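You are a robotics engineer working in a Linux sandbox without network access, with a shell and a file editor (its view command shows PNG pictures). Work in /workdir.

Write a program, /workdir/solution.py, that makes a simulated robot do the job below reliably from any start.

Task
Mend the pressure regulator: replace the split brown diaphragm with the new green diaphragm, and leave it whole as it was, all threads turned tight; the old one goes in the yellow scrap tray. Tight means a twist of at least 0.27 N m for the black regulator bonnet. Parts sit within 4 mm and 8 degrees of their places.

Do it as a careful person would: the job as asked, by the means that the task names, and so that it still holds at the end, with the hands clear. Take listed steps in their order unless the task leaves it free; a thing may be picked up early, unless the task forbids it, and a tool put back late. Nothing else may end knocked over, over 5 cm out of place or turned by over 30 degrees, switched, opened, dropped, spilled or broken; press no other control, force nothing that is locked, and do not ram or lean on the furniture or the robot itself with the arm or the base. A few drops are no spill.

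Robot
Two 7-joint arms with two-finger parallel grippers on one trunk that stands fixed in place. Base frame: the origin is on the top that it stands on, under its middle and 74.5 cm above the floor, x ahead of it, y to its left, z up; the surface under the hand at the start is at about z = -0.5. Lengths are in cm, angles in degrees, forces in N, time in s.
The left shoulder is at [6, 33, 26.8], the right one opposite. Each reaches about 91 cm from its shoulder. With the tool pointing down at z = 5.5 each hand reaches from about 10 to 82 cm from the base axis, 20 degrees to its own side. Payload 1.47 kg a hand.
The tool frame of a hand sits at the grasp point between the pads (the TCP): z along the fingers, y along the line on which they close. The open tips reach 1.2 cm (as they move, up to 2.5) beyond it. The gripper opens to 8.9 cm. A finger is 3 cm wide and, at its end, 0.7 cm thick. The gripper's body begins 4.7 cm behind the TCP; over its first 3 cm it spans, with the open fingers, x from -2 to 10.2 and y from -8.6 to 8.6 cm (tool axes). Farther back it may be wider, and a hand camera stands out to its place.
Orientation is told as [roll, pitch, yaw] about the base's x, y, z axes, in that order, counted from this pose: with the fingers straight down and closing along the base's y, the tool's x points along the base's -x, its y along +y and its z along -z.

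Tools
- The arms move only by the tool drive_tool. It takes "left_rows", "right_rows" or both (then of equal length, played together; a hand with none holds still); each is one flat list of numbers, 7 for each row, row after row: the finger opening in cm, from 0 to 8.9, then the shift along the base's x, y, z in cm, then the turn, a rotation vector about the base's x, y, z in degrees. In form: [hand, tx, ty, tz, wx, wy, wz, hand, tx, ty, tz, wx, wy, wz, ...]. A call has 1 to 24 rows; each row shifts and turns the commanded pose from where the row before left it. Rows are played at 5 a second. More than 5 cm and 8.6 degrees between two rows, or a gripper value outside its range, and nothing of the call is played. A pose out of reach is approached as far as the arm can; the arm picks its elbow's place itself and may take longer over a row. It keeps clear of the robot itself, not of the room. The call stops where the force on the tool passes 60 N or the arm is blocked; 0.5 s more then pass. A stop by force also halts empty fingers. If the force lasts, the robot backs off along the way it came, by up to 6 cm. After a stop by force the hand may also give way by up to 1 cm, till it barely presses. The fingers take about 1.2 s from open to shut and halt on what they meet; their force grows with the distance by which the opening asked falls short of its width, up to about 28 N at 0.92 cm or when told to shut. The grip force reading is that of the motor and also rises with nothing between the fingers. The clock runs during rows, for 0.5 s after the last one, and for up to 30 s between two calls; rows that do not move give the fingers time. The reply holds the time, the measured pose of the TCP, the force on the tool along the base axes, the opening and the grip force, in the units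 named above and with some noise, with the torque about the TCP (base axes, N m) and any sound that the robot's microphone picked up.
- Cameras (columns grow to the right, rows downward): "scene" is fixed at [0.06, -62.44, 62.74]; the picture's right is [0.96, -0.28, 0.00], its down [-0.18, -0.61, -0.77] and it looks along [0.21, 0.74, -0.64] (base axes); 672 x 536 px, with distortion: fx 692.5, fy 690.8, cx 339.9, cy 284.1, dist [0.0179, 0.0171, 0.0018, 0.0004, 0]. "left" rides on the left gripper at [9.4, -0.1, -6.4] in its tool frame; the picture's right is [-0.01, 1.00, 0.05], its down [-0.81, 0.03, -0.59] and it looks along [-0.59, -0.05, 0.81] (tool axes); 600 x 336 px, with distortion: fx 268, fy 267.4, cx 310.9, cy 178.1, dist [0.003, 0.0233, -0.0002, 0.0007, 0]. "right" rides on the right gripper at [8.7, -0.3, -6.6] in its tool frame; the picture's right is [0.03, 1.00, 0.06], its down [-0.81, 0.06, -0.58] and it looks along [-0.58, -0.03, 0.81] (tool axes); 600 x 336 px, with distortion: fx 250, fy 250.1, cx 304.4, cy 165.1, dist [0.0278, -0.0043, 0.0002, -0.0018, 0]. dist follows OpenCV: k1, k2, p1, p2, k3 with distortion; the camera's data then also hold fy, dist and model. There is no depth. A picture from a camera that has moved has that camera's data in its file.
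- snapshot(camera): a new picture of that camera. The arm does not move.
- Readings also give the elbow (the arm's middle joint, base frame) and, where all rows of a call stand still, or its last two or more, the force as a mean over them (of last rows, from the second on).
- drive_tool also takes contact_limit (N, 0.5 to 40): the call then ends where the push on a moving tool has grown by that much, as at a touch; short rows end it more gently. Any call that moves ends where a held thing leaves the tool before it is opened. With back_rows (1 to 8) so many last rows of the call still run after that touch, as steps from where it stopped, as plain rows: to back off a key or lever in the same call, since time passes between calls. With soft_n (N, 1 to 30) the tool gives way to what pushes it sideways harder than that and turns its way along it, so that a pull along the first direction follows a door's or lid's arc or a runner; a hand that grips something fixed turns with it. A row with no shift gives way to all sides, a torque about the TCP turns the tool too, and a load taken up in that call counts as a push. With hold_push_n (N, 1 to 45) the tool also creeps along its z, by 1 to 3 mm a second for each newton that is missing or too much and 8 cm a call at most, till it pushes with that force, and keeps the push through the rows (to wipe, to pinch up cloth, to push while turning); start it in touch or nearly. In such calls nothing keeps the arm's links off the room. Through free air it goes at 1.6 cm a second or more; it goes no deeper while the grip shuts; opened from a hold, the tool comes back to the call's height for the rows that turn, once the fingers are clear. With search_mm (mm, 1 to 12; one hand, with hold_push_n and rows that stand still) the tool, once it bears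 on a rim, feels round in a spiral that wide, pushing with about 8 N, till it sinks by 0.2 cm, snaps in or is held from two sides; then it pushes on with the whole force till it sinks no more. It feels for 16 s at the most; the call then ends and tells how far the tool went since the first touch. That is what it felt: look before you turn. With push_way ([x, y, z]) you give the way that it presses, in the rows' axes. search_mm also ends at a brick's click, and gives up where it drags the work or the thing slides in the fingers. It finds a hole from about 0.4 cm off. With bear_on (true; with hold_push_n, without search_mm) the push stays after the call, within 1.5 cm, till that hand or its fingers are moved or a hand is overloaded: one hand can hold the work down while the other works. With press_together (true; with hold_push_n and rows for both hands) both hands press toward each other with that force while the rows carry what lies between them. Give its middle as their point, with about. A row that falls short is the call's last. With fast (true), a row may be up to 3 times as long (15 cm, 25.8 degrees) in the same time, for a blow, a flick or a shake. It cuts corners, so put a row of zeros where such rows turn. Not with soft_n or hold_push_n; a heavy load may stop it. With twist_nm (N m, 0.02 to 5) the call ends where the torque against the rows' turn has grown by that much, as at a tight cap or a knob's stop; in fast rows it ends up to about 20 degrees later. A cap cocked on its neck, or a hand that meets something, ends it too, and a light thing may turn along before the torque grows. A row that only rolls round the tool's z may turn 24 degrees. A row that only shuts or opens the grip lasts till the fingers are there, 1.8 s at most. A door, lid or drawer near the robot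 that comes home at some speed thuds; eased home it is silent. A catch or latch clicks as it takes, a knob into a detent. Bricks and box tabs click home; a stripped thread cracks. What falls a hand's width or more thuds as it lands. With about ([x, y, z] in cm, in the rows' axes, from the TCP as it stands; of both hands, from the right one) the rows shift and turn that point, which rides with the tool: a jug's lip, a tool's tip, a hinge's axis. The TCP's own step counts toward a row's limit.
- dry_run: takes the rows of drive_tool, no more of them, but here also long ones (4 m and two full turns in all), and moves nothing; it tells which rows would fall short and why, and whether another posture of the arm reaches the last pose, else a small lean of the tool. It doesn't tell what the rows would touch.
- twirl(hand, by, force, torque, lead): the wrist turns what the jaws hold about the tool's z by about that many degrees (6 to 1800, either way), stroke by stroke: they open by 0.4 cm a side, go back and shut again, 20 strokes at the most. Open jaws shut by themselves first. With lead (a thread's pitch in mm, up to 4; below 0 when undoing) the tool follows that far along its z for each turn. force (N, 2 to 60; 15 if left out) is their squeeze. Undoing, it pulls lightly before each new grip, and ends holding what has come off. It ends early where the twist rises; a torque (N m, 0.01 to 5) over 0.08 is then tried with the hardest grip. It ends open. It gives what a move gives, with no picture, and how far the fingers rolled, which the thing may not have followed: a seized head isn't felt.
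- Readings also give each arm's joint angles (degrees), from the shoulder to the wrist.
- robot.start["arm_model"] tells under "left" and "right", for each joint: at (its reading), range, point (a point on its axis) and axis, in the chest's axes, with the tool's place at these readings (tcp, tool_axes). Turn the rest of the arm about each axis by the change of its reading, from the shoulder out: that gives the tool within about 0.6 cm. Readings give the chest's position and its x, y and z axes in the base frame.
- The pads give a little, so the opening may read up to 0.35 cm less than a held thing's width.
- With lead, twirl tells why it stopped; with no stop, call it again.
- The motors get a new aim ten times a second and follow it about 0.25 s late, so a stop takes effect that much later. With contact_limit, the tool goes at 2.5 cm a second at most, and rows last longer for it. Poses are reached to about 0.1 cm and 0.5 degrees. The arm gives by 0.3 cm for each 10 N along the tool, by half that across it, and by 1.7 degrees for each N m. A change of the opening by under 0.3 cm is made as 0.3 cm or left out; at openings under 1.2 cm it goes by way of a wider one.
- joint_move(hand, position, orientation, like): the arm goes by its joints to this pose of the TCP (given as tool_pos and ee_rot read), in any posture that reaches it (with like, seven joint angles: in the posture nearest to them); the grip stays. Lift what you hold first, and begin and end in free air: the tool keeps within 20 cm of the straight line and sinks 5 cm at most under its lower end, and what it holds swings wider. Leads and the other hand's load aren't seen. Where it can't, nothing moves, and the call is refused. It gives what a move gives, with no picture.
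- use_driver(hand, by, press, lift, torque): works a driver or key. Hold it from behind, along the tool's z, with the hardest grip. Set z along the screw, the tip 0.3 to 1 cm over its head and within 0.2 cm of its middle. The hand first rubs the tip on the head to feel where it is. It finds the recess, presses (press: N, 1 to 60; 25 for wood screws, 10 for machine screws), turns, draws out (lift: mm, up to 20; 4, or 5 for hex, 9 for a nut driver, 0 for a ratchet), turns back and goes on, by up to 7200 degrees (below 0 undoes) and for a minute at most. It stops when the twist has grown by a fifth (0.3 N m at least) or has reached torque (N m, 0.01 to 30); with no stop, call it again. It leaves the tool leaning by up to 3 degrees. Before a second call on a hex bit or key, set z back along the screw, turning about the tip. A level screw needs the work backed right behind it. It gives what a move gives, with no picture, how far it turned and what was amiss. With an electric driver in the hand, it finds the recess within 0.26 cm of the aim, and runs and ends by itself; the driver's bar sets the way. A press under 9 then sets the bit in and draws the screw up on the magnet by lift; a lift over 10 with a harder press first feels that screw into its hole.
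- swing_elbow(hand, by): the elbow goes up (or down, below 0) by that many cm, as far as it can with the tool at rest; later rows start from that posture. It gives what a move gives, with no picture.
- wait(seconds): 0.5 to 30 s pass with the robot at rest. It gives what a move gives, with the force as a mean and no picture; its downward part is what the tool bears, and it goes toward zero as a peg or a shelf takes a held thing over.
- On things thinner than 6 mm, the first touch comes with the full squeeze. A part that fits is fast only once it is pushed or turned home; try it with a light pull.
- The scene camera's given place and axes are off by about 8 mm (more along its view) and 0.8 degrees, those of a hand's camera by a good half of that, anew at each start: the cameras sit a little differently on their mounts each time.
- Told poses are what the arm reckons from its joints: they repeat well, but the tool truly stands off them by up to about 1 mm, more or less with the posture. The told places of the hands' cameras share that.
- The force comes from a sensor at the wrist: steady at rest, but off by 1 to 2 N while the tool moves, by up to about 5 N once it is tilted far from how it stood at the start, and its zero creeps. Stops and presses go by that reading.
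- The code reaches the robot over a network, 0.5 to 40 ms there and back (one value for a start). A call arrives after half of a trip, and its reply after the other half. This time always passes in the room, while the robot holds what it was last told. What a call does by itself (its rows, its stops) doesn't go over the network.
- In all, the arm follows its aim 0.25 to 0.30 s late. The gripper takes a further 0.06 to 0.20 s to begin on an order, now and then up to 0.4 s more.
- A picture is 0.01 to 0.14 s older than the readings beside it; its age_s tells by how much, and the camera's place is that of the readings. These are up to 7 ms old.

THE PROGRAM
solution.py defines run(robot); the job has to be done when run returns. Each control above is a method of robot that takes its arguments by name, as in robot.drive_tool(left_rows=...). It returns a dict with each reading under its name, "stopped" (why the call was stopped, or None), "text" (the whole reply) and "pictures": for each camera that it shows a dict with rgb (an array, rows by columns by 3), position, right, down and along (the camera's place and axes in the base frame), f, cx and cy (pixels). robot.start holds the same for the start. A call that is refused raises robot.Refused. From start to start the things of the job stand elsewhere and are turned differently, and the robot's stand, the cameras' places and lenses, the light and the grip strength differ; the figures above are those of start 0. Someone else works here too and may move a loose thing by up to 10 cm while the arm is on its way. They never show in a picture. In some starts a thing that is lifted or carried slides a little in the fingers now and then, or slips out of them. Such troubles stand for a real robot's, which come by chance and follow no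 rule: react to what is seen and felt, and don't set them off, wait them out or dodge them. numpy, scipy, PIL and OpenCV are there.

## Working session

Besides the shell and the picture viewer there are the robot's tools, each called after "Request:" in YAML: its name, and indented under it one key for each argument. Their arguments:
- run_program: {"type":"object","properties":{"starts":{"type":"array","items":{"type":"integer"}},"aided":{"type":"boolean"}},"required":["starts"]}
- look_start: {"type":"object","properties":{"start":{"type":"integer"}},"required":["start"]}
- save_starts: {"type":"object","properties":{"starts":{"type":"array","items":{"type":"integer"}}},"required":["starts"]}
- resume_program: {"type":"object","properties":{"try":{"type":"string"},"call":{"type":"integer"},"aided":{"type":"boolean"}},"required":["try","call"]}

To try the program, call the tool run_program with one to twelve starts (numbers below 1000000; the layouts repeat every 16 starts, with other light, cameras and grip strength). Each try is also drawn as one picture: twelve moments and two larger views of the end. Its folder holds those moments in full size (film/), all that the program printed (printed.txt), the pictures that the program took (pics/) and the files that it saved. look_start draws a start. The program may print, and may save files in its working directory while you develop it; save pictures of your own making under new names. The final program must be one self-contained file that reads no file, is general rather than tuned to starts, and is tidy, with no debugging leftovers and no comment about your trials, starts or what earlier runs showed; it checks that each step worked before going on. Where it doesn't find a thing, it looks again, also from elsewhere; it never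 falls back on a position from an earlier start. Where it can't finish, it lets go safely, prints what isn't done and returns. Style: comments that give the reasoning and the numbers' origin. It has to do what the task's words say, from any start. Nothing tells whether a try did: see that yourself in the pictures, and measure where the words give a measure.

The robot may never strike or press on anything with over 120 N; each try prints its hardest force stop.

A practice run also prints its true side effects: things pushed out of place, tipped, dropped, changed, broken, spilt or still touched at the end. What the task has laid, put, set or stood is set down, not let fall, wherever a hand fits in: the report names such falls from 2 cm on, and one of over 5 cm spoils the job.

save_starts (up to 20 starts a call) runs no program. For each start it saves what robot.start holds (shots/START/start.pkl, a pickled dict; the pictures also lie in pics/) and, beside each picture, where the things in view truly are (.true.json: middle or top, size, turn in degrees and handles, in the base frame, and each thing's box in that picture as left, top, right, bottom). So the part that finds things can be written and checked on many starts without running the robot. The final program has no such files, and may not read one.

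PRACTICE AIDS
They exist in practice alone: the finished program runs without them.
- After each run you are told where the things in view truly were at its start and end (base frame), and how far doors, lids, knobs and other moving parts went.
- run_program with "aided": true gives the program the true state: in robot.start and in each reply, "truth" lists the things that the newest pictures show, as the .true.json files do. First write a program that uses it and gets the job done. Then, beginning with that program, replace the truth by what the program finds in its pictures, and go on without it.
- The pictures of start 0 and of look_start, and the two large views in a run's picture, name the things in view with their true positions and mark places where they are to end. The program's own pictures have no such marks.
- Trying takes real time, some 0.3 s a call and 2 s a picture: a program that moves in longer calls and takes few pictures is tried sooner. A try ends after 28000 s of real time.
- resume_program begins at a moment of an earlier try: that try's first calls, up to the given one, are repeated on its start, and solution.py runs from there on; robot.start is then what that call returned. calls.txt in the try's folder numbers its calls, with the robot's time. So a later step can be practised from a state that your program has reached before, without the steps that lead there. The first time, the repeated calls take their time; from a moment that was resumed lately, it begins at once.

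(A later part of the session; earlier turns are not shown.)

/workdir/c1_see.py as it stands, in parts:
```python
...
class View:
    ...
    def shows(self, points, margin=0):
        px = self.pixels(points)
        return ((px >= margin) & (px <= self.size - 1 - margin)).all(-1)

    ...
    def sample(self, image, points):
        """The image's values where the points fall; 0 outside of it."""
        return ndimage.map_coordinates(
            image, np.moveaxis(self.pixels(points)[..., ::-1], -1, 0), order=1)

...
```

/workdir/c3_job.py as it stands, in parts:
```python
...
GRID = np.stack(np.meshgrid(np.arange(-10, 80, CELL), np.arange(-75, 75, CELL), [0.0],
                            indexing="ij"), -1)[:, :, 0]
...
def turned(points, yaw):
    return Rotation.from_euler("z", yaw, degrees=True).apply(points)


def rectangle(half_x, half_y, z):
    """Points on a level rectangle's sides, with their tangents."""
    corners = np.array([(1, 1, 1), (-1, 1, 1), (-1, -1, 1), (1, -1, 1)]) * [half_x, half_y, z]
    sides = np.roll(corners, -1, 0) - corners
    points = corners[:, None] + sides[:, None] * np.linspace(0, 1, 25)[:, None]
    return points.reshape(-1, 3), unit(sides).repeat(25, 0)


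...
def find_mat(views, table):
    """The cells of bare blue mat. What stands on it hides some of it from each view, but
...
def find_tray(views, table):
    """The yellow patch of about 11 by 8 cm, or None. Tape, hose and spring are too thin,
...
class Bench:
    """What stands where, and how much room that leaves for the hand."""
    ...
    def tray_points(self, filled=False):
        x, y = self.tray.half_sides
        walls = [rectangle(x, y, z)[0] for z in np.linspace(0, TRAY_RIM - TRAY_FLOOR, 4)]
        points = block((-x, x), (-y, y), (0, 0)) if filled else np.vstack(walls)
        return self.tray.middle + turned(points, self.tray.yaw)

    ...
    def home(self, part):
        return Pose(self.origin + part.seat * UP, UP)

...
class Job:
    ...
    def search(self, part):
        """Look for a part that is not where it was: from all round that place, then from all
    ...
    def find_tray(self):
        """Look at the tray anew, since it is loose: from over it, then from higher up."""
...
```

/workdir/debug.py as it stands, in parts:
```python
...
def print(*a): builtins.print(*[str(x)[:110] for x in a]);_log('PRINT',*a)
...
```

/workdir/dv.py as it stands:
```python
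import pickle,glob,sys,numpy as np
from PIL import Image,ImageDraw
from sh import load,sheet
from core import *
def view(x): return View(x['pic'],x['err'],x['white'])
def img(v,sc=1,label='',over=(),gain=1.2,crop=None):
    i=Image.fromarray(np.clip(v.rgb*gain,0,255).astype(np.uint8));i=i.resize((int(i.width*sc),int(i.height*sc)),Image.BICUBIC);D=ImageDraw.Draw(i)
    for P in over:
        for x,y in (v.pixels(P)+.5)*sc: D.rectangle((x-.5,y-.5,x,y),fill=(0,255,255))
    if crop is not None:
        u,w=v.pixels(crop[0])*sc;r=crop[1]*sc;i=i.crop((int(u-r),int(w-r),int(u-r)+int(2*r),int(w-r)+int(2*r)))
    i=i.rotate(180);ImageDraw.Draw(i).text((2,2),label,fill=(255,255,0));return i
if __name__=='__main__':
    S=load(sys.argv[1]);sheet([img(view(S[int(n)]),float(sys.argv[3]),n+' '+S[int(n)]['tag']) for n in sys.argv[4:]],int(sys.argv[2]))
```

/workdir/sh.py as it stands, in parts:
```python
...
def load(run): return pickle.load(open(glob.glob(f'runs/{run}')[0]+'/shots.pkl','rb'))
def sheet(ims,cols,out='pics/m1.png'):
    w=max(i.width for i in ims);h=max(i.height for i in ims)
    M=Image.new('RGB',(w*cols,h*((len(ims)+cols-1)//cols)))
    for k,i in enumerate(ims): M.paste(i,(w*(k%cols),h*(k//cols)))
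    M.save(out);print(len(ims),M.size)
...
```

Request:
run_program:
  starts: [1,2,3,4,5,6,7,8,11,12,13,15]
  aided: true

```text
start 1: the program ran to its end; ended at 15 s after 7 calls; force stops 0; side effects: none; picture: runs/018_start1/film.png
truly, at the start (base frame, cm): new green diaphragm middle [26.2, -14.2, -0.1], turned 40.0 degrees; black regulator bonnet middle [20.8, 14.4, 7.9], turned -86.0 degrees; red adjusting cap middle [20.8, 14.4, 11.6], turned -86.0 degrees; yellow scrap tray top [17.3, -2.1, -0.5], turned -81.0 degrees; regulator leaflet middle [44.1, 16.4, 12.8], turned -86.0 degrees; yellow hose plug middle [17.9, 68.9, -0.2], turned -86.0 degrees; red hose plug middle [18.3, 62.4, -0.2], turned -86.0 degrees; yellow hose plug middle [17.5, 74.9, -0.2], turned -86.0 degrees; hose chart middle [42.7, 86.0, 11.5], turned -86.0 degrees; red hose plug middle [18.7, 56.4, -0.2], turned -86.0 degrees; yellow air hose middle [8.0, 71.2, -0.5]; red air hose middle [8.8, 58.8, -0.5]; yellow scrap tray middle [17.3, -2.1, 0.2], turned -81.0 degrees
truly, at the end (base frame, cm): new green diaphragm middle [26.2, -14.2, -0.1], turned 40.0 degrees; black regulator bonnet middle [20.8, 14.4, 7.9], turned -86.0 degrees; red adjusting cap middle [20.8, 14.4, 11.6], turned -86.0 degrees; yellow scrap tray top [17.3, -2.1, -0.5], turned -81.0 degrees; regulator leaflet middle [44.1, 16.4, 12.8], turned -86.0 degrees
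Stopped: stopped in row 5 (left hand): the arm was blocked (hand on something outside); the commanded pose is

start 2: the program ran to its end; ended at 703 s after 601 calls; force stops 0; side effects: none; picture: runs/018_start2/film.png
truly, at the start (base frame, cm): new green diaphragm middle [49.8, -16.7, 0.4], turned 175.0 degrees; black regulator bonnet middle [26.3, 11.0, 8.8], turned -83.0 degrees; red adjusting cap middle [26.3, 11.0, 12.8], turned -83.0 degrees; yellow scrap tray top [12.3, 2.9, 0.0], turned 82.0 degrees; regulator leaflet middle [50.9, 9.4, 13.0], turned -83.0 degrees; yellow scrap tray middle [12.3, 2.9, 0.7], turned 82.0 degrees; red hose plug middle [26.1, 49.6, 0.3], turned -84.0 degrees
truly, at the end (base frame, cm): new green diaphragm middle [26.3, 11.0, 6.2], turned 69.0 degrees; black regulator bonnet middle [26.3, 11.0, 8.8], turned 86.0 degrees; red adjusting cap middle [26.3, 11.0, 12.8], turned 86.0 degrees; split brown diaphragm middle [12.3, 3.2, 0.8], turned 141.0 degrees; yellow scrap tray top [12.3, 3.0, 0.0], turned 82.0 degrees; regulator leaflet middle [51.2, 10.9, 13.0], turned -80.0 degrees; yellow scrap tray middle [12.3, 3.0, 0.7], turned 82.0 degrees
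The regulator is mended and the old diaphragm is in the tray.

start 3: the program ran to its end; ended at 652 s after 555 calls; force stops 0; side effects: none; picture: runs/018_start3/film.png
truly, at the start (base frame, cm): new green diaphragm middle [13.7, -2.1, -0.1], turned -147.0 degrees; black regulator bonnet middle [33.3, -11.3, 7.7], turned -91.0 degrees; red adjusting cap middle [33.3, -11.3, 11.3], turned -91.0 degrees; yellow scrap tray top [15.2, -16.7, -0.4], turned 147.0 degrees; regulator leaflet middle [54.3, -19.9, 12.0], turned -95.0 degrees; red hose plug middle [38.5, 26.5, -0.1], turned -84.0 degrees
truly, at the end (base frame, cm): black regulator bonnet middle [33.3, -11.3, 7.7], turned -73.0 degrees; red adjusting cap middle [33.3, -11.3, 11.3], turned -73.0 degrees; split brown diaphragm middle [15.3, -16.7, 0.3], turned -8.0 degrees; yellow scrap tray top [15.2, -16.6, -0.4], turned 147.0 degrees; regulator leaflet middle [54.3, -19.9, 12.0], turned -95.0 degrees; yellow scrap tray middle [15.2, -16.6, 0.2], turned 147.0 degrees
The regulator is mended and the old diaphragm is in the tray.

start 4: the program ran to its end; ended at 641 s after 562 calls; force stops 0; side effects: none; picture: runs/018_start4/film.png
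truly, at the start (base frame, cm): new green diaphragm middle [22.0, -26.3, 0.6], turned 161.0 degrees; black regulator bonnet middle [37.5, -22.9, 8.3], turned -89.0 degrees; red adjusting cap middle [37.5, -22.9, 11.9], turned -89.0 degrees; yellow scrap tray top [44.3, -41.8, 0.3], turned -75.0 degrees; yellow scrap tray middle [44.3, -41.8, 0.9], turned -75.0 degrees; regulator leaflet middle [63.2, -31.4, 12.5], turned -88.0 degrees
truly, at the end (base frame, cm): new green diaphragm middle [37.5, -22.9, 6.0], turned 156.0 degrees; black regulator bonnet middle [37.5, -22.9, 8.3], turned 135.0 degrees; red adjusting cap middle [37.5, -22.9, 11.9], turned 135.0 degrees; split brown diaphragm middle [44.3, -41.5, 1.0], turned -119.0 degrees; yellow scrap tray top [44.3, -41.8, 0.3], turned -75.0 degrees; regulator leaflet middle [63.2, -31.4, 12.5], turned -88.0 degrees; yellow scrap tray middle [44.3, -41.8, 0.9], turned -75.0 degrees
The regulator is mended and the old diaphragm is in the tray.

start 5: the program ran to its end; ended at 753 s after 679 calls; force stops 0; side effects: none; picture: runs/018_start5/film.png
truly, at the start (base frame, cm): new green diaphragm middle [23.0, -13.9, 0.8], turned 166.0 degrees; black regulator bonnet middle [26.0, 17.9, 8.9], turned -86.0 degrees; red adjusting cap middle [26.0, 17.9, 12.7], turned -86.0 degrees; yellow scrap tray top [23.8, -3.7, 0.4], turned -68.0 degrees; regulator leaflet middle [49.6, 23.9, 12.9], turned -88.0 degrees; yellow scrap tray middle [23.8, -3.7, 1.0], turned -68.0 degrees
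truly, at the end (base frame, cm): new green diaphragm middle [26.0, 17.9, 6.4], turned -129.0 degrees; black regulator bonnet middle [26.0, 17.9, 8.9], turned -171.0 degrees; red adjusting cap middle [26.0, 17.9, 12.7], turned -171.0 degrees; split brown diaphragm middle [23.6, -3.8, 1.2], turned -96.0 degrees; yellow scrap tray top [23.8, -3.7, 0.4], turned -68.0 degrees; regulator leaflet middle [49.6, 23.9, 12.9], turned -88.0 degrees; yellow scrap tray middle [23.8, -3.7, 1.0], turned -68.0 degrees
Trying again: the spring has moved
The regulator is mended and the old diaphragm is in the tray.

start 6: the program ran to its end; ended at 704 s after 620 calls; force stops 0; side effects: none; picture: runs/018_start6/film.png
truly, at the start (base frame, cm): new green diaphragm middle [52.7, -46.4, 0.0], turned -131.0 degrees; black regulator bonnet middle [37.0, -14.5, 7.7], turned -92.0 degrees; red adjusting cap middle [37.0, -14.5, 11.4], turned -92.0 degrees; yellow scrap tray top [37.0, -33.1, -0.4], turned -5.0 degrees; regulator leaflet middle [61.5, -9.5, 13.3], turned -92.0 degrees; yellow scrap tray middle [37.0, -33.1, 0.4], turned -5.0 degrees; red hose plug middle [41.8, 22.6, -0.1], turned -115.0 degrees
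truly, at the end (base frame, cm): black regulator bonnet middle [37.0, -14.5, 7.7], turned -23.0 degrees; red adjusting cap middle [37.0, -14.5, 11.4], turned -23.0 degrees; split brown diaphragm middle [37.3, -33.2, 0.4], turned -54.0 degrees; yellow scrap tray top [37.0, -33.1, -0.4], turned -5.0 degrees; regulator leaflet middle [61.5, -9.5, 13.3], turned -92.0 degrees; yellow scrap tray middle [37.0, -33.1, 0.4], turned -5.0 degrees
Trying again: the spring has moved
The regulator is mended and the old diaphragm is in the tray.

start 7: the program ran to its end; ended at 682 s after 600 calls; force stops 0; side effects: none; picture: runs/018_start7/film.png
truly, at the start (base frame, cm): new green diaphragm middle [9.0, -5.5, 0.7], turned -33.0 degrees; black regulator bonnet middle [27.8, 15.9, 8.6], turned -89.0 degrees; red adjusting cap middle [27.8, 15.9, 12.3], turned -89.0 degrees; yellow scrap tray top [30.0, -1.0, 0.3], turned 94.0 degrees; regulator leaflet middle [51.5, 14.1, 13.8], turned -90.0 degrees; yellow scrap tray middle [30.0, -1.0, 1.0], turned 94.0 degrees; red hose plug middle [27.5, 57.9, 0.6], turned -89.0 degrees
truly, at the end (base frame, cm): black regulator bonnet middle [27.8, 15.9, 8.6], turned -27.0 degrees; red adjusting cap middle [27.8, 15.9, 12.3], turned -27.0 degrees; split brown diaphragm middle [30.0, -1.0, 1.1], turned -73.0 degrees; yellow scrap tray top [30.0, -0.9, 0.3], turned 94.0 degrees; regulator leaflet middle [51.5, 14.1, 13.8], turned -90.0 degrees; yellow scrap tray middle [30.0, -0.9, 1.0], turned 94.0 degrees
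The regulator is mended and the old diaphragm is in the tray.

start 8: the program ran to its end; ended at 741 s after 646 calls; force stops 0; side effects: none; picture: runs/018_start8/film.png
truly, at the start (base frame, cm): new green diaphragm middle [1.0, 14.0, 0.7], turned 177.0 degrees; black regulator bonnet middle [26.5, 6.5, 9.0], turned -95.0 degrees; red adjusting cap middle [26.5, 6.5, 12.9], turned -95.0 degrees; yellow scrap tray top [26.3, -10.6, 0.3], turned 24.0 degrees; regulator leaflet middle [51.1, 2.4, 13.0], turned -97.0 degrees; yellow scrap tray middle [26.3, -10.6, 0.9], turned 24.0 degrees
truly, at the end (base frame, cm): black regulator bonnet middle [26.5, 6.5, 9.0], turned -127.0 degrees; red adjusting cap middle [26.5, 6.5, 12.9], turned -127.0 degrees; split brown diaphragm middle [26.7, -10.6, 1.1], turned -138.0 degrees; yellow scrap tray top [26.3, -10.6, 0.3], turned 24.0 degrees; regulator leaflet middle [51.1, 2.4, 13.0], turned -97.0 degrees; yellow scrap tray middle [26.3, -10.6, 0.9], turned 24.0 degrees
Trying again: stopped in row 8 (left hand): the held thing left the tool; the commanded pose is now the measur
The regulator is mended and the old diaphragm is in the tray.

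start 11: the program ran to its end; ended at 662 s after 584 calls; force stops 0; side effects: none; picture: runs/018_start11/film.png
truly, at the start (base frame, cm): new green diaphragm middle [39.1, -25.8, 0.4], turned 118.0 degrees; black regulator bonnet middle [29.6, -29.7, 8.3], turned -94.0 degrees; red adjusting cap middle [29.6, -29.7, 12.1], turned -94.0 degrees; yellow scrap tray top [26.4, -47.8, -0.1], turned -172.0 degrees; yellow scrap tray middle [26.4, -47.8, 0.6], turned -172.0 degrees; red hose plug middle [28.4, 8.4, 0.3], turned -97.0 degrees; regulator leaflet middle [53.7, -25.4, 12.9], turned -92.0 degrees
truly, at the end (base frame, cm): new green diaphragm middle [29.6, -29.7, 5.9], turned 114.0 degrees; black regulator bonnet middle [29.6, -29.7, 8.3], turned 60.0 degrees; red adjusting cap middle [29.6, -29.7, 12.1], turned 60.0 degrees; split brown diaphragm middle [26.5, -48.0, 0.7], turned -138.0 degrees; yellow scrap tray top [26.4, -47.8, -0.1], turned -172.0 degrees; regulator leaflet middle [53.7, -25.4, 12.9], turned -92.0 degrees; yellow scrap tray middle [26.4, -47.8, 0.6], turned -172.0 degrees
The regulator is mended and the old diaphragm is in the tray.

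start 12: the program ran to its end; ended at 687 s after 589 calls; force stops 0; side effects: none; picture: runs/018_start12/film.png
truly, at the start (base frame, cm): new green diaphragm middle [43.8, -24.9, 0.2], turned 60.0 degrees; black regulator bonnet middle [35.8, -23.6, 8.2], turned -89.0 degrees; red adjusting cap middle [35.8, -23.6, 12.0], turned -89.0 degrees; yellow scrap tray top [37.8, -42.5, -0.3], turned -76.0 degrees; yellow scrap tray middle [37.8, -42.5, 0.4], turned -76.0 degrees; regulator leaflet middle [59.7, -25.4, 12.7], turned -88.0 degrees; red hose plug middle [32.8, 18.7, 0.1], turned -93.0 degrees
truly, at the end (base frame, cm): new green diaphragm middle [35.9, -23.5, 5.8], turned 35.0 degrees; black regulator bonnet middle [35.8, -23.6, 8.2], turned -145.0 degrees; red adjusting cap middle [35.8, -23.6, 12.0], turned -145.0 degrees; split brown diaphragm middle [38.0, -42.7, 0.6], turned -69.0 degrees; yellow scrap tray top [37.9, -42.5, -0.3], turned -76.0 degrees; regulator leaflet middle [59.7, -25.4, 12.7], turned -88.0 degrees; yellow scrap tray middle [37.9, -42.5, 0.4], turned -76.0 degrees
The regulator is mended and the old diaphragm is in the tray.

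start 13: the program ran to its end; ended at 785 s after 694 calls; force stops 0; side effects: none; picture: runs/018_start13/film.png
truly, at the start (base frame, cm): black regulator bonnet middle [22.2, 15.5, 9.1], turned -85.0 degrees; red adjusting cap middle [22.2, 15.5, 13.1], turned -85.0 degrees; yellow scrap tray top [28.2, 3.1, 0.2], turned 179.0 degrees; regulator leaflet middle [39.3, 30.0, 12.7], turned -88.0 degrees; yellow scrap tray middle [28.2, 3.1, 0.8], turned 179.0 degrees
truly, at the end (base frame, cm): black regulator bonnet middle [22.2, 15.5, 9.1], turned 26.0 degrees; red adjusting cap middle [22.2, 15.5, 13.1], turned 26.0 degrees; split brown diaphragm middle [27.7, 3.1, 1.0], turned -97.0 degrees; yellow scrap tray top [28.2, 3.1, 0.2], turned 179.0 degrees; regulator leaflet middle [39.3, 30.0, 12.7], turned -88.0 degrees; yellow scrap tray middle [28.2, 3.1, 0.8], turned 179.0 degrees
The regulator is mended and the old diaphragm is in the tray.

start 15: the program ran to its end; ended at 665 s after 588 calls; force stops 0; side effects: none; picture: runs/018_start15/film.png
truly, at the start (base frame, cm): new green diaphragm middle [30.1, 20.5, 0.1], turned -178.0 degrees; black regulator bonnet middle [31.3, 0.2, 8.3], turned -89.0 degrees; red adjusting cap middle [31.3, 0.2, 12.2], turned -89.0 degrees; yellow scrap tray top [30.8, -23.4, -0.4], turned -47.0 degrees; regulator leaflet middle [55.3, -0.6, 12.1], turned -88.0 degrees; yellow scrap tray middle [30.8, -23.4, 0.3], turned -47.0 degrees; red hose plug middle [33.2, 38.4, 0.0], turned -92.0 degrees
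truly, at the end (base frame, cm): new green diaphragm middle [31.3, 0.2, 5.8], turned 165.0 degrees; black regulator bonnet middle [31.3, 0.2, 8.3], turned 115.0 degrees; red adjusting cap middle [31.3, 0.2, 12.2], turned 115.0 degrees; split brown diaphragm middle [30.9, -23.4, 0.5], turned -180.0 degrees; yellow scrap tray top [30.9, -23.4, -0.4], turned -47.0 degrees; regulator leaflet middle [55.3, -0.6, 12.1], turned -88.0 degrees; yellow scrap tray middle [30.9, -23.4, 0.3], turned -47.0 degrees
The regulator is mended and the old diaphragm is in the tray.
```

```bash
cd /workdir; cat runs/018_start1/log.txt | cut -c1-250; cat runs/018_start1/calls.txt; grep -h -e PRINT -e '>  *\(stop\|heard\)' -e dry -e 'lower_home' -e best_grasp runs/018_start2/log.txt | cut -c1-200
```

```text
   8.1 #3   swing_to => left St([33.99 32.99 39.98] y35 p-0) [   0.  -36.   -0.  120.   -0.   96. -145.]
  10.6 #4   swing_to => right St([ 34.11 -32.97  40.05] y-35 p-0) [   0.  -36.   -0.  120.    0.   96. -145.]
  14.6 #7   > stopped in row 5 (left hand): the arm was blocked (hand on something outside); the commanded pose is now the measured one
  14.6 #7 PRINT Stopped: stopped in row 5 (left hand): the arm was blocked (hand on something outside); the commanded pose is now the measured one. Not in place or not tight: o
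  14.6 #7 END cpu 0.04 pics 1 dry 0
1 1.3 s drive_tool
2 2.5 s drive_tool
3 8.1 s joint_move
4 10.6 s joint_move
5 12.8 s drive_tool
6 12.8 s snapshot
7 14.6 s drive_tool
  85.7 #64   best_grasp => (St([26.33 11.03 11.51] y5 p0) 3.89 5.49 Pose([ 0.    0.   -6.73] t0 h0))
 192.9 #150   best_grasp => (St([26.3  11.02 12.16] y5 p0) 2.49 4.09 Pose([ 0.    0.   -3.27] t0 h0))
 230.6 #186   best_grasp => (St([26.31 11.03 10.13] y5 p0) 2.13 3.73 Pose([ 0.    0.   -4.33] t0 h0))
 268.6 #224   best_grasp => (St([26.27 11.05  8.52] y5 p0) 4.09 5.69 Pose([ 0.    0.   -2.82] t0 h0))
 306.0 #257   best_grasp => (St([26.26 11.05  8.65] y5 p0) 1.22 2.82 Pose([ 0.    0.   -3.16] t0 h0))
 358.3 #309   best_grasp => (St([ 49.8  -16.68   2.7 ] y-250 p0) 1.22 2.82 Pose([ 0.    0.   -3.16] t0 h0))
 397.0 #335  lower_home => <new diaphragm> miss [ 0.02  0.02 -0.01]
 420.0 #360   best_grasp => (St([ 34.07 -10.97   2.38] y8 p0) 4.09 5.69 Pose([ 0.    0.   -2.82] t0 h0))
 443.1 #377  lower_home => <slip ring> miss [-0.01  0.05  0.04]
 463.0 #399   best_grasp => (St([21.95 -0.97  3.93] y-11 p0) 2.13 3.73 Pose([ 0.    0.   -4.33] t0 h0))
 487.1 #421  lower_home => <spring> miss [-0.01  0.06  0.09]
 508.1 #444   best_grasp => (St([34.04 -3.05  2.84] y-13 p0) 2.49 4.09 Pose([ 0.    0.   -3.27] t0 h0))
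 530.9 #465  lower_home => <spring seat> miss [ 0.03  0.06 -0.02]
 551.9 #488   best_grasp => (St([26.08 -6.97  6.34] y-8 p0) 3.89 5.49 Pose([ 0.    0.   -6.73] t0 h0))
 585.9 #511  lower_home => <bonnet> miss [-0.07 -0.01  0.66]
 696.6 #596 PRINT The regulator is mended and the old diaphragm is in the tray.
 703.1 #601 END cpu 10.14 pics 81 dry 108
```

View /workdir/runs/018_start1/film.png

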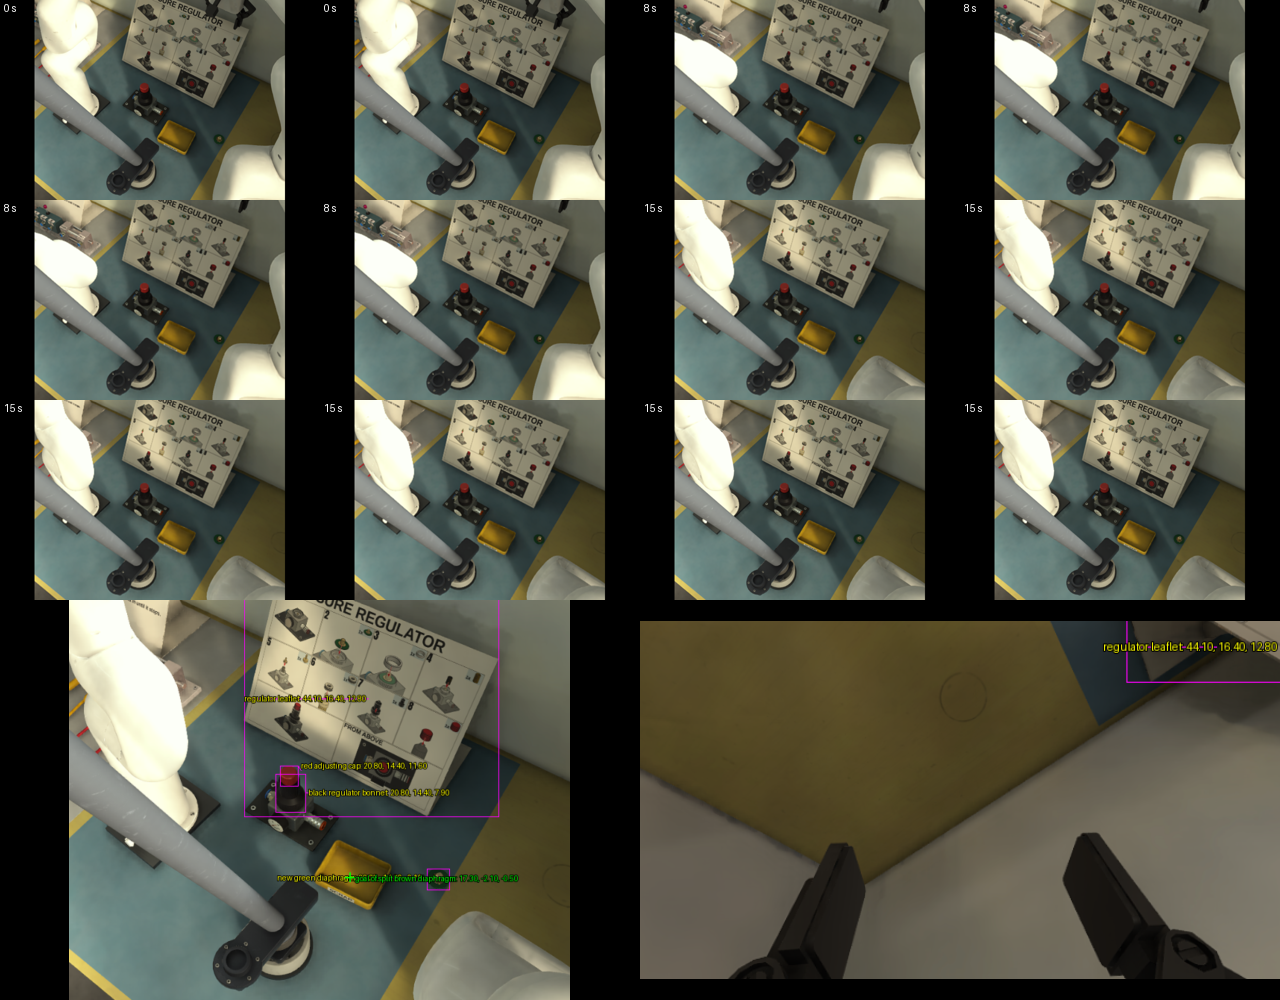

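```bash
cd /workdir && cat sh.py; cat > t7.py <<'EOF'
from dv import *
import sys
G=np.stack(np.meshgrid(np.arange(90,-30,-.4),np.arange(100,-110,-.4),[-0.5],indexing='ij'),-1)[:,:,0]
ims=[]
for r in sys.argv[1:]:
    S=[x for x in load(r) if 'survey' in x['tag']]
    V=[view(x) for x in S]
    st=np.full((len(V),)+G.shape,np.nan)
    for k,v in enumerate(V):
        m=v.shows(G)&((G-v.eye)@v.axes[2]>0)
        c=np.stack([v.sample(v.rgb[...,i],G) for i in range(3)],-1)
        m&=c.mean(-1)>45
        st[k][m]=c[m]
    im=Image.fromarray(np.uint8(np.nan_to_num(np.nanmedian(st,0)).clip(0,255)));D=ImageDraw.Draw(im)
    for x in range(-20,90,20): D.line((0,(90-x)/.4,525,(90-x)/.4),fill=(255,255,255) if x==0 else (90,90,90))
    for y in range(-100,100,20): D.line(((100-y)/.4,0,(100-y)/.4,300),fill=(255,255,255) if y==0 else (90,90,90))
    mat=find_mat(V,-.5);R=cv2.minAreaRect(np.float32(GRID[mat][:,:2]))
    P=cv2.boxPoints(R);D.polygon([((100-y)/.4,(90-x)/.4) for x,y in P],outline=(255,0,0))
    D.text((2,2),r,fill=(255,255,0));ims.append(im);print(r,np.round(R[0]),np.round(R[1]),round(R[2]))
sheet(ims,3)
EOF
python t7.py 018_start{2,3,4,5,6,7,8,11,12,13,15} 016_start0 2>/dev/null; grep -h "calibrate" runs/018*/log.txt | cut -c1-60
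```

```text
import pickle,sys,glob,numpy as np
from PIL import Image,ImageDraw
def load(run): return pickle.load(open(glob.glob(f'runs/{run}')[0]+'/shots.pkl','rb'))
def sheet(ims,cols,out='pics/m1.png'):
    w=max(i.width for i in ims);h=max(i.height for i in ims)
    M=Image.new('RGB',(w*cols,h*((len(ims)+cols-1)//cols)))
    for k,i in enumerate(ims): M.paste(i,(w*(k%cols),h*(k//cols)))
    M.save(out);print(len(ims),M.size)
def im(s,sc=1,label=None):
    i=Image.fromarray(s['pic']['rgb'])
    if s['cam']!='scene': i=i.rotate(180)
    i=i.resize((int(i.width*sc),int(i.height*sc)),Image.LANCZOS);ImageDraw.Draw(i).text((3,3),label or s['tag'],fill=(255,255,0));return i
if __name__=='__main__':
    S=load(sys.argv[1]);cols=int(sys.argv[2]);sc=float(sys.argv[3]);tags=sys.argv[4:]
    if not tags: print([s['tag'] for s in S])
    else: sheet([im(s,sc) for s in S if any(s['tag'].startswith(t) for t in tags)],cols)
018_start2 [24. 10.] [75. 61.] 7
018_start3 [ 30. -12.] [63. 76.] 89
018_start4 [ 34. -22.] [76. 61.] 0
018_start5 [24. 18.] [73. 63.] 4
018_start6 [ 34. -15.] [61. 76.] 88
018_start7 [26. 15.] [73. 62.] 1
018_start8 [25.  6.] [62. 75.] 85
018_start11 [ 27. -29.] [62. 77.] 86
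018_start12 [ 32. -24.] [76. 62.] 1
018_start13 [22. 15.] [71. 62.] 6
018_start15 [28.  0.] [76. 62.] 1
016_start0 [27.  7.] [75. 62.] 1
12 (1575, 1200)
  50.3 #39  calibrate => right 8 [ 29.59 -29.71  13.04] [-0.
  53.8 #39  calibrate => right 8 [ 35.84 -23.52  12.95] [ 0.
  57.4 #39  calibrate => right 8 [22.23 15.44 14.09] [ 0.03 
  48.1 #39  calibrate => right 8 [31.27  0.19 13.19] [-0.37 
  48.4 #39  calibrate => right 8 [26.32 11.   13.77] [ 0.2  
  48.4 #39  calibrate => right 8 [ 33.23 -11.32  12.1 ] [ 0.
  53.4 #39  calibrate => right 8 [ 37.49 -22.91  12.75] [-0.
  52.2 #39  calibrate => right 8 [25.95 17.97 13.72] [-0.06 
  53.9 #39  calibrate => right 8 [ 37.04 -14.5   12.32] [-0.
  47.7 #39  calibrate => right 8 [27.77 15.87 13.1 ] [ 0.22 
  48.2 #39  calibrate => left 8 [26.54  6.51 13.85] [ 0.24  
```

View /workdir/pics/m1.png

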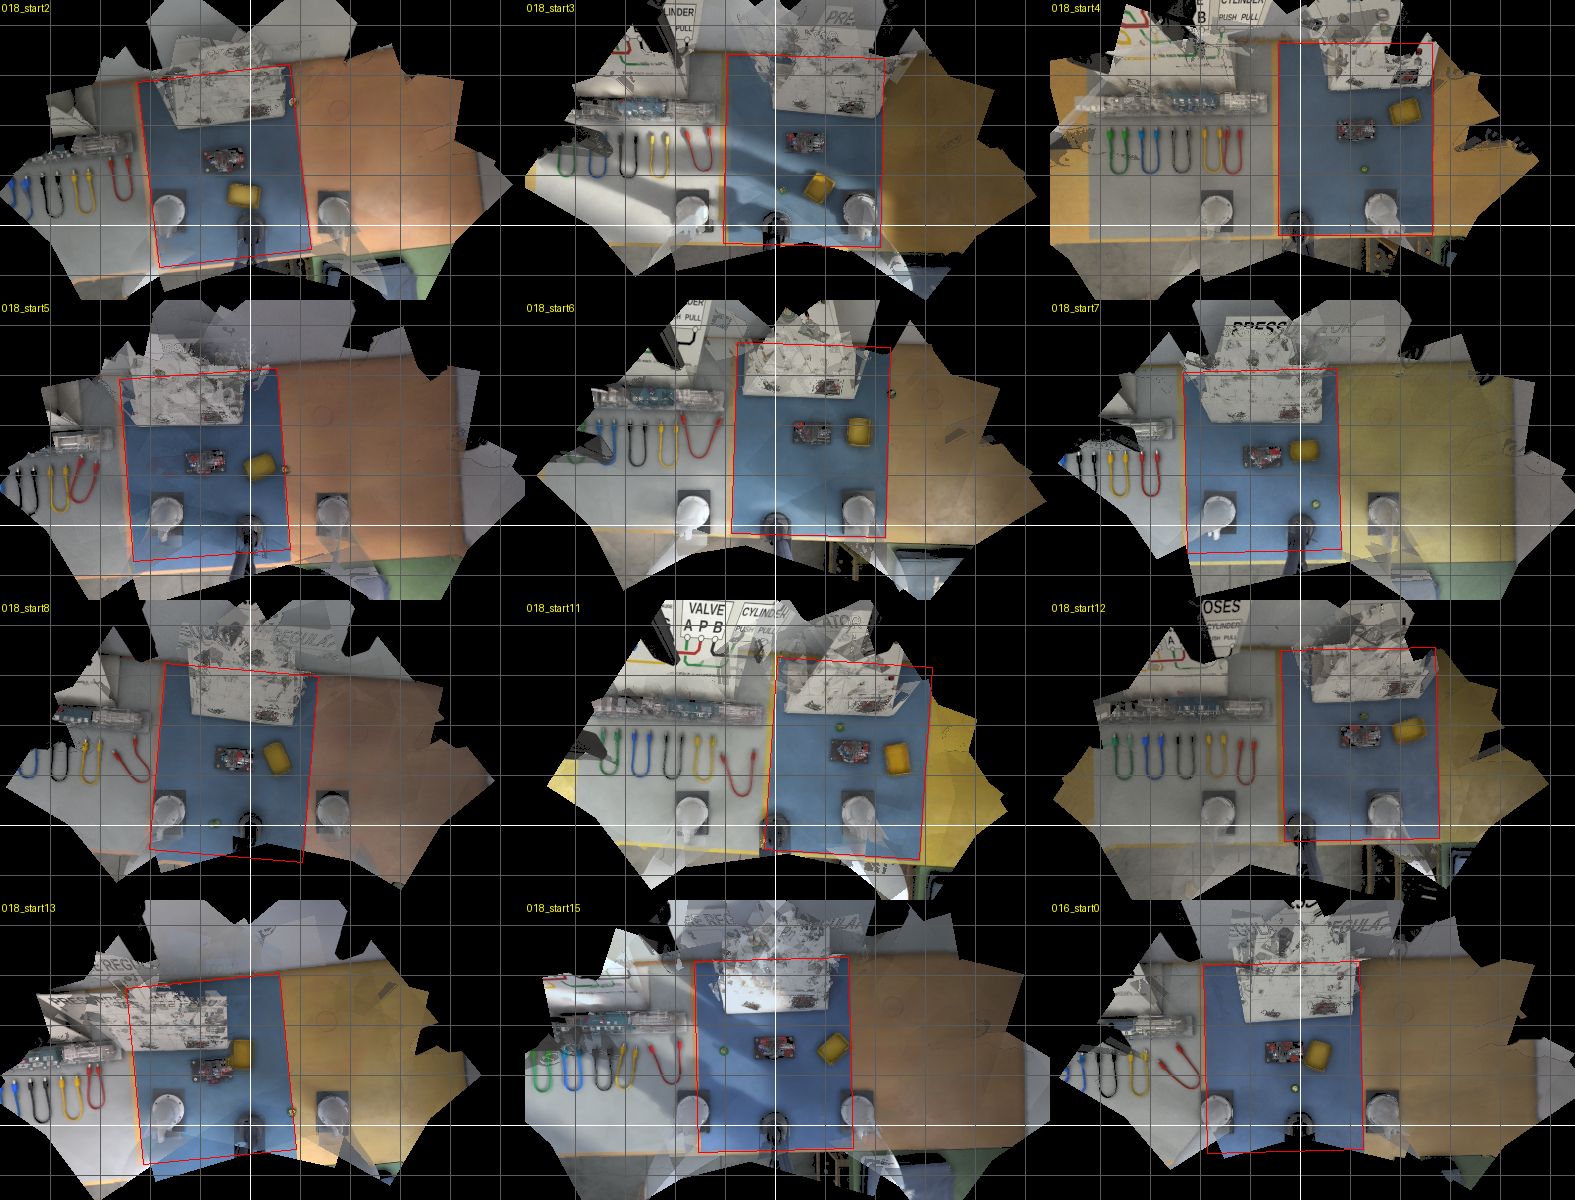

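```bash
cd /workdir && cat > t8.py <<'EOF'
from dv import *
import sys
for r in sorted(glob.glob('runs/'+sys.argv[1])):
    S=load(r[5:]);last={}
    for n,x in enumerate(S):
        for k in ('leaflet','tray'):
            t=x['T'].get(k)
            if t:
                if k in last and np.linalg.norm(np.subtract(t['centre'],last[k]['centre']))>0.15: print(r,n,x['t'],x['tag'],k,last[k]['centre'],t['centre'],t['size'],t['yaw'])
                last[k]=t
EOF
python t8.py '018*'; grep -A22 "inspect => <old diaphragm>.*off" runs/018_start2/log.txt | cut -c1-200
cat > t9.py <<'EOF'
from dv import *
import re
def bench(r):
    S=load(r);V=[view(x) for x in S if 'survey' in x['tag']]
    L=[l for l in open(f'runs/{r}/log.txt') if 'set_up =>' in l][0]
    o=np.array(re.search(r'\[(.*)\]',L).group(1).split(),float);s=float(L.split()[-1])
    b=Bench(o,s,0,find_mat(V,-.5),find_tray(V,-.5))
    for p in b.parts:p.pose=b.home(p)
    return S,b
if __name__=='__main__':
  ims=[]
  for r in sys.argv[1:]:
    S,b=bench(r)
    im=Image.new('RGB',(480,400));D=ImageDraw.Draw(im)
    f=lambda p:(240-(p[1]-b.origin[1])*6,300-(p[0]-b.origin[0])*6)
    for p in GRID[b.mat]: x,y=f(p);D.rectangle((x-1,y-1,x+1,y+1),fill=(20,30,70))
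    P=np.vstack([b.fixed,b.tray_points()]);P=P[np.argsort(P[:,2])]
    for p in P: x,y=f(p);c=int(min(255,60+p[2]*7));D.rectangle((x-1,y-1,x+1,y+1),fill=(c,c,c))
    T=[x['T'] for x in S if 'survey' in x['tag']][-1]
    for k in ('leaflet','tray','new diaphragm'):
        t=T.get(k)
        if t: D.polygon([f(t['centre']+turned(np.array(t['size'])/2*c,t['yaw'])) for c in ((1,1,0),(-1,1,0),(-1,-1,0),(1,-1,0))],outline=(255,0,0))
    D.text((2,2),r);ims.append(im)
  sheet(ims,4)
EOF
python t9.py 018_start{2,3,4,5,6,7,8,11,12,13,15} 016_start0
```

```text
runs/018_start2 44 353.9 inspect:new diaphragm/look leaflet [50.9, 9.4, 13.0] [52.1, 9.0, 13.0] [42.6, 19.5, 26.9] -80.0
runs/018_start2 48 389.2 put_on:new diaphragm/lower_home/check_hold/look leaflet [52.1, 9.1, 13.0] [51.2, 10.9, 13.0] [42.6, 19.5, 26.9] -80.0
 347.0 #297 inspect => <old diaphragm> True Pose([12.33  3.24 -0.06] t0 h0) moved [-0.02  0.01 -0.14] off 0.41
 357.5 #307  refine => <new diaphragm> (0.69 Pose([ 49.81 -16.66  -0.46] t2 h-98)) (V44 V45) true [ 49.8 -16.7   0.4] -0.50 0
 357.5 #307  refine => <new diaphragm> (0.69 Pose([ 49.8  -16.68  -0.46] t0 h0)) (V44 V45) true [ 49.8 -16.7   0.4] -0.50 0
 357.5 #307 inspect => <new diaphragm> True Pose([ 49.8  -16.68  -0.46] t0 h0) moved [0.47 0.64 0.01] off 0.01
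 358.3 #308 put_on <new diaphragm>
 358.3 #309   best_grasp => (St([ 49.8  -16.68   2.7 ] y-250 p0) 1.22 2.82 Pose([ 0.    0.   -3.16] t0 h0))
 370.9 #316   refine => <new diaphragm> (0.63 Pose([ 49.82 -16.67  -0.46] t0 h0)) (V46) true [ 49.8 -16.7   0.4] -0.50 0
 372.5 #318   refine => <new diaphragm> (0.45 Pose([ 49.79 -16.62  -0.46] t0 h0)) (V47) true [ 49.8 -16.7   0.4] -0.50 0
 377.1 #323  take => <new diaphragm> gap 1.2 w 1.22 F [-0.7  0.   0.2] [ 20.  20.   1. 129.  -1.  31.  90.]
 389.2 #329   check_hold => <new diaphragm> Pose([ 0.    0.   -3.16] t0 h0) Pose([26.31 11.   10.49] t0 h-175) true [26.2 11.  11.3] 10.50 0
 397.0 #335   touch => True St([26.34 11.02  8.57] y5 p0) goal [26.32 11.    7.98] F [-0.3  0.1  0.6] gap 1.2 J [  33.   17.   33.  124.  -14.   43. -110.]
 397.0 #335  lower_home => <new diaphragm> miss [ 0.02  0.02 -0.01]
 408.2 #347  refine => <new diaphragm> (0.55 Pose([26.31 11.    5.49] t4 h134)) (V49 V50) true [26.3 11.   6.2] 5.40 0
 408.2 #347  refine => <new diaphragm> (0.52 Pose([26.28 11.04  5.48] t0 h0)) (V49 V50) true [26.3 11.   6.2] 5.40 0
 408.2 #347 inspect => <new diaphragm> True Pose([26.28 11.04  5.48] t0 h0) moved [-0.06  0.02  0.06] HOME [-0.04  0.03  0.06]
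 419.1 #358  refine => <slip ring> (0.69 Pose([ 34.08 -10.99  -0.45] t1 h101)) (V51 V52) true [ 34.  -11.    0.1] -0.50 0
 419.1 #358  refine => <slip ring> (0.69 Pose([ 34.07 -10.97  -0.45] t0 h0)) (V51 V52) true [ 34.  -11.    0.1] -0.50 0
 419.1 #358 inspect => <slip ring> True Pose([ 34.07 -10.97  -0.45] t0 h0) moved [ 0.05 -0.01 -0.07] off 0.02
 420.0 #359 put_on <slip ring>
 420.0 #360   best_grasp => (St([ 34.07 -10.97   2.38] y8 p0) 4.09 5.69 Pose([ 0.    0.   -2.82] t0 h0))
 425.6 #364   refine => <slip ring> (0.68 Pose([ 34.11 -10.95  -0.45] t0 h0)) (V53) true [ 34.  -11.    0.1] -0.50 0
 427.0 #366   refine => <slip ring> (0.64 Pose([ 34.11 -10.94  -0.45] t0 h0)) (V54) true [ 34.  -11.    0.1] -0.50 0
 430.5 #369  take => <slip ring> gap 4.08 w 4.09 F [-0.4 -0.1  0.1] [  40.    5.   -2.  152.    1.   24. -150.]
--
 695.7 #595 inspect => <old diaphragm> True Pose([12.33  3.24  0.03] t0 h0) moved [0.   0.   0.09] off 0.50
 696.6 #596 PRINT The regulator is mended and the old diaphragm is in the tray.
 696.6 #596 withdraw
 703.1 #601 END cpu 10.14 pics 81 dry 108
12 (1920, 1200)
```

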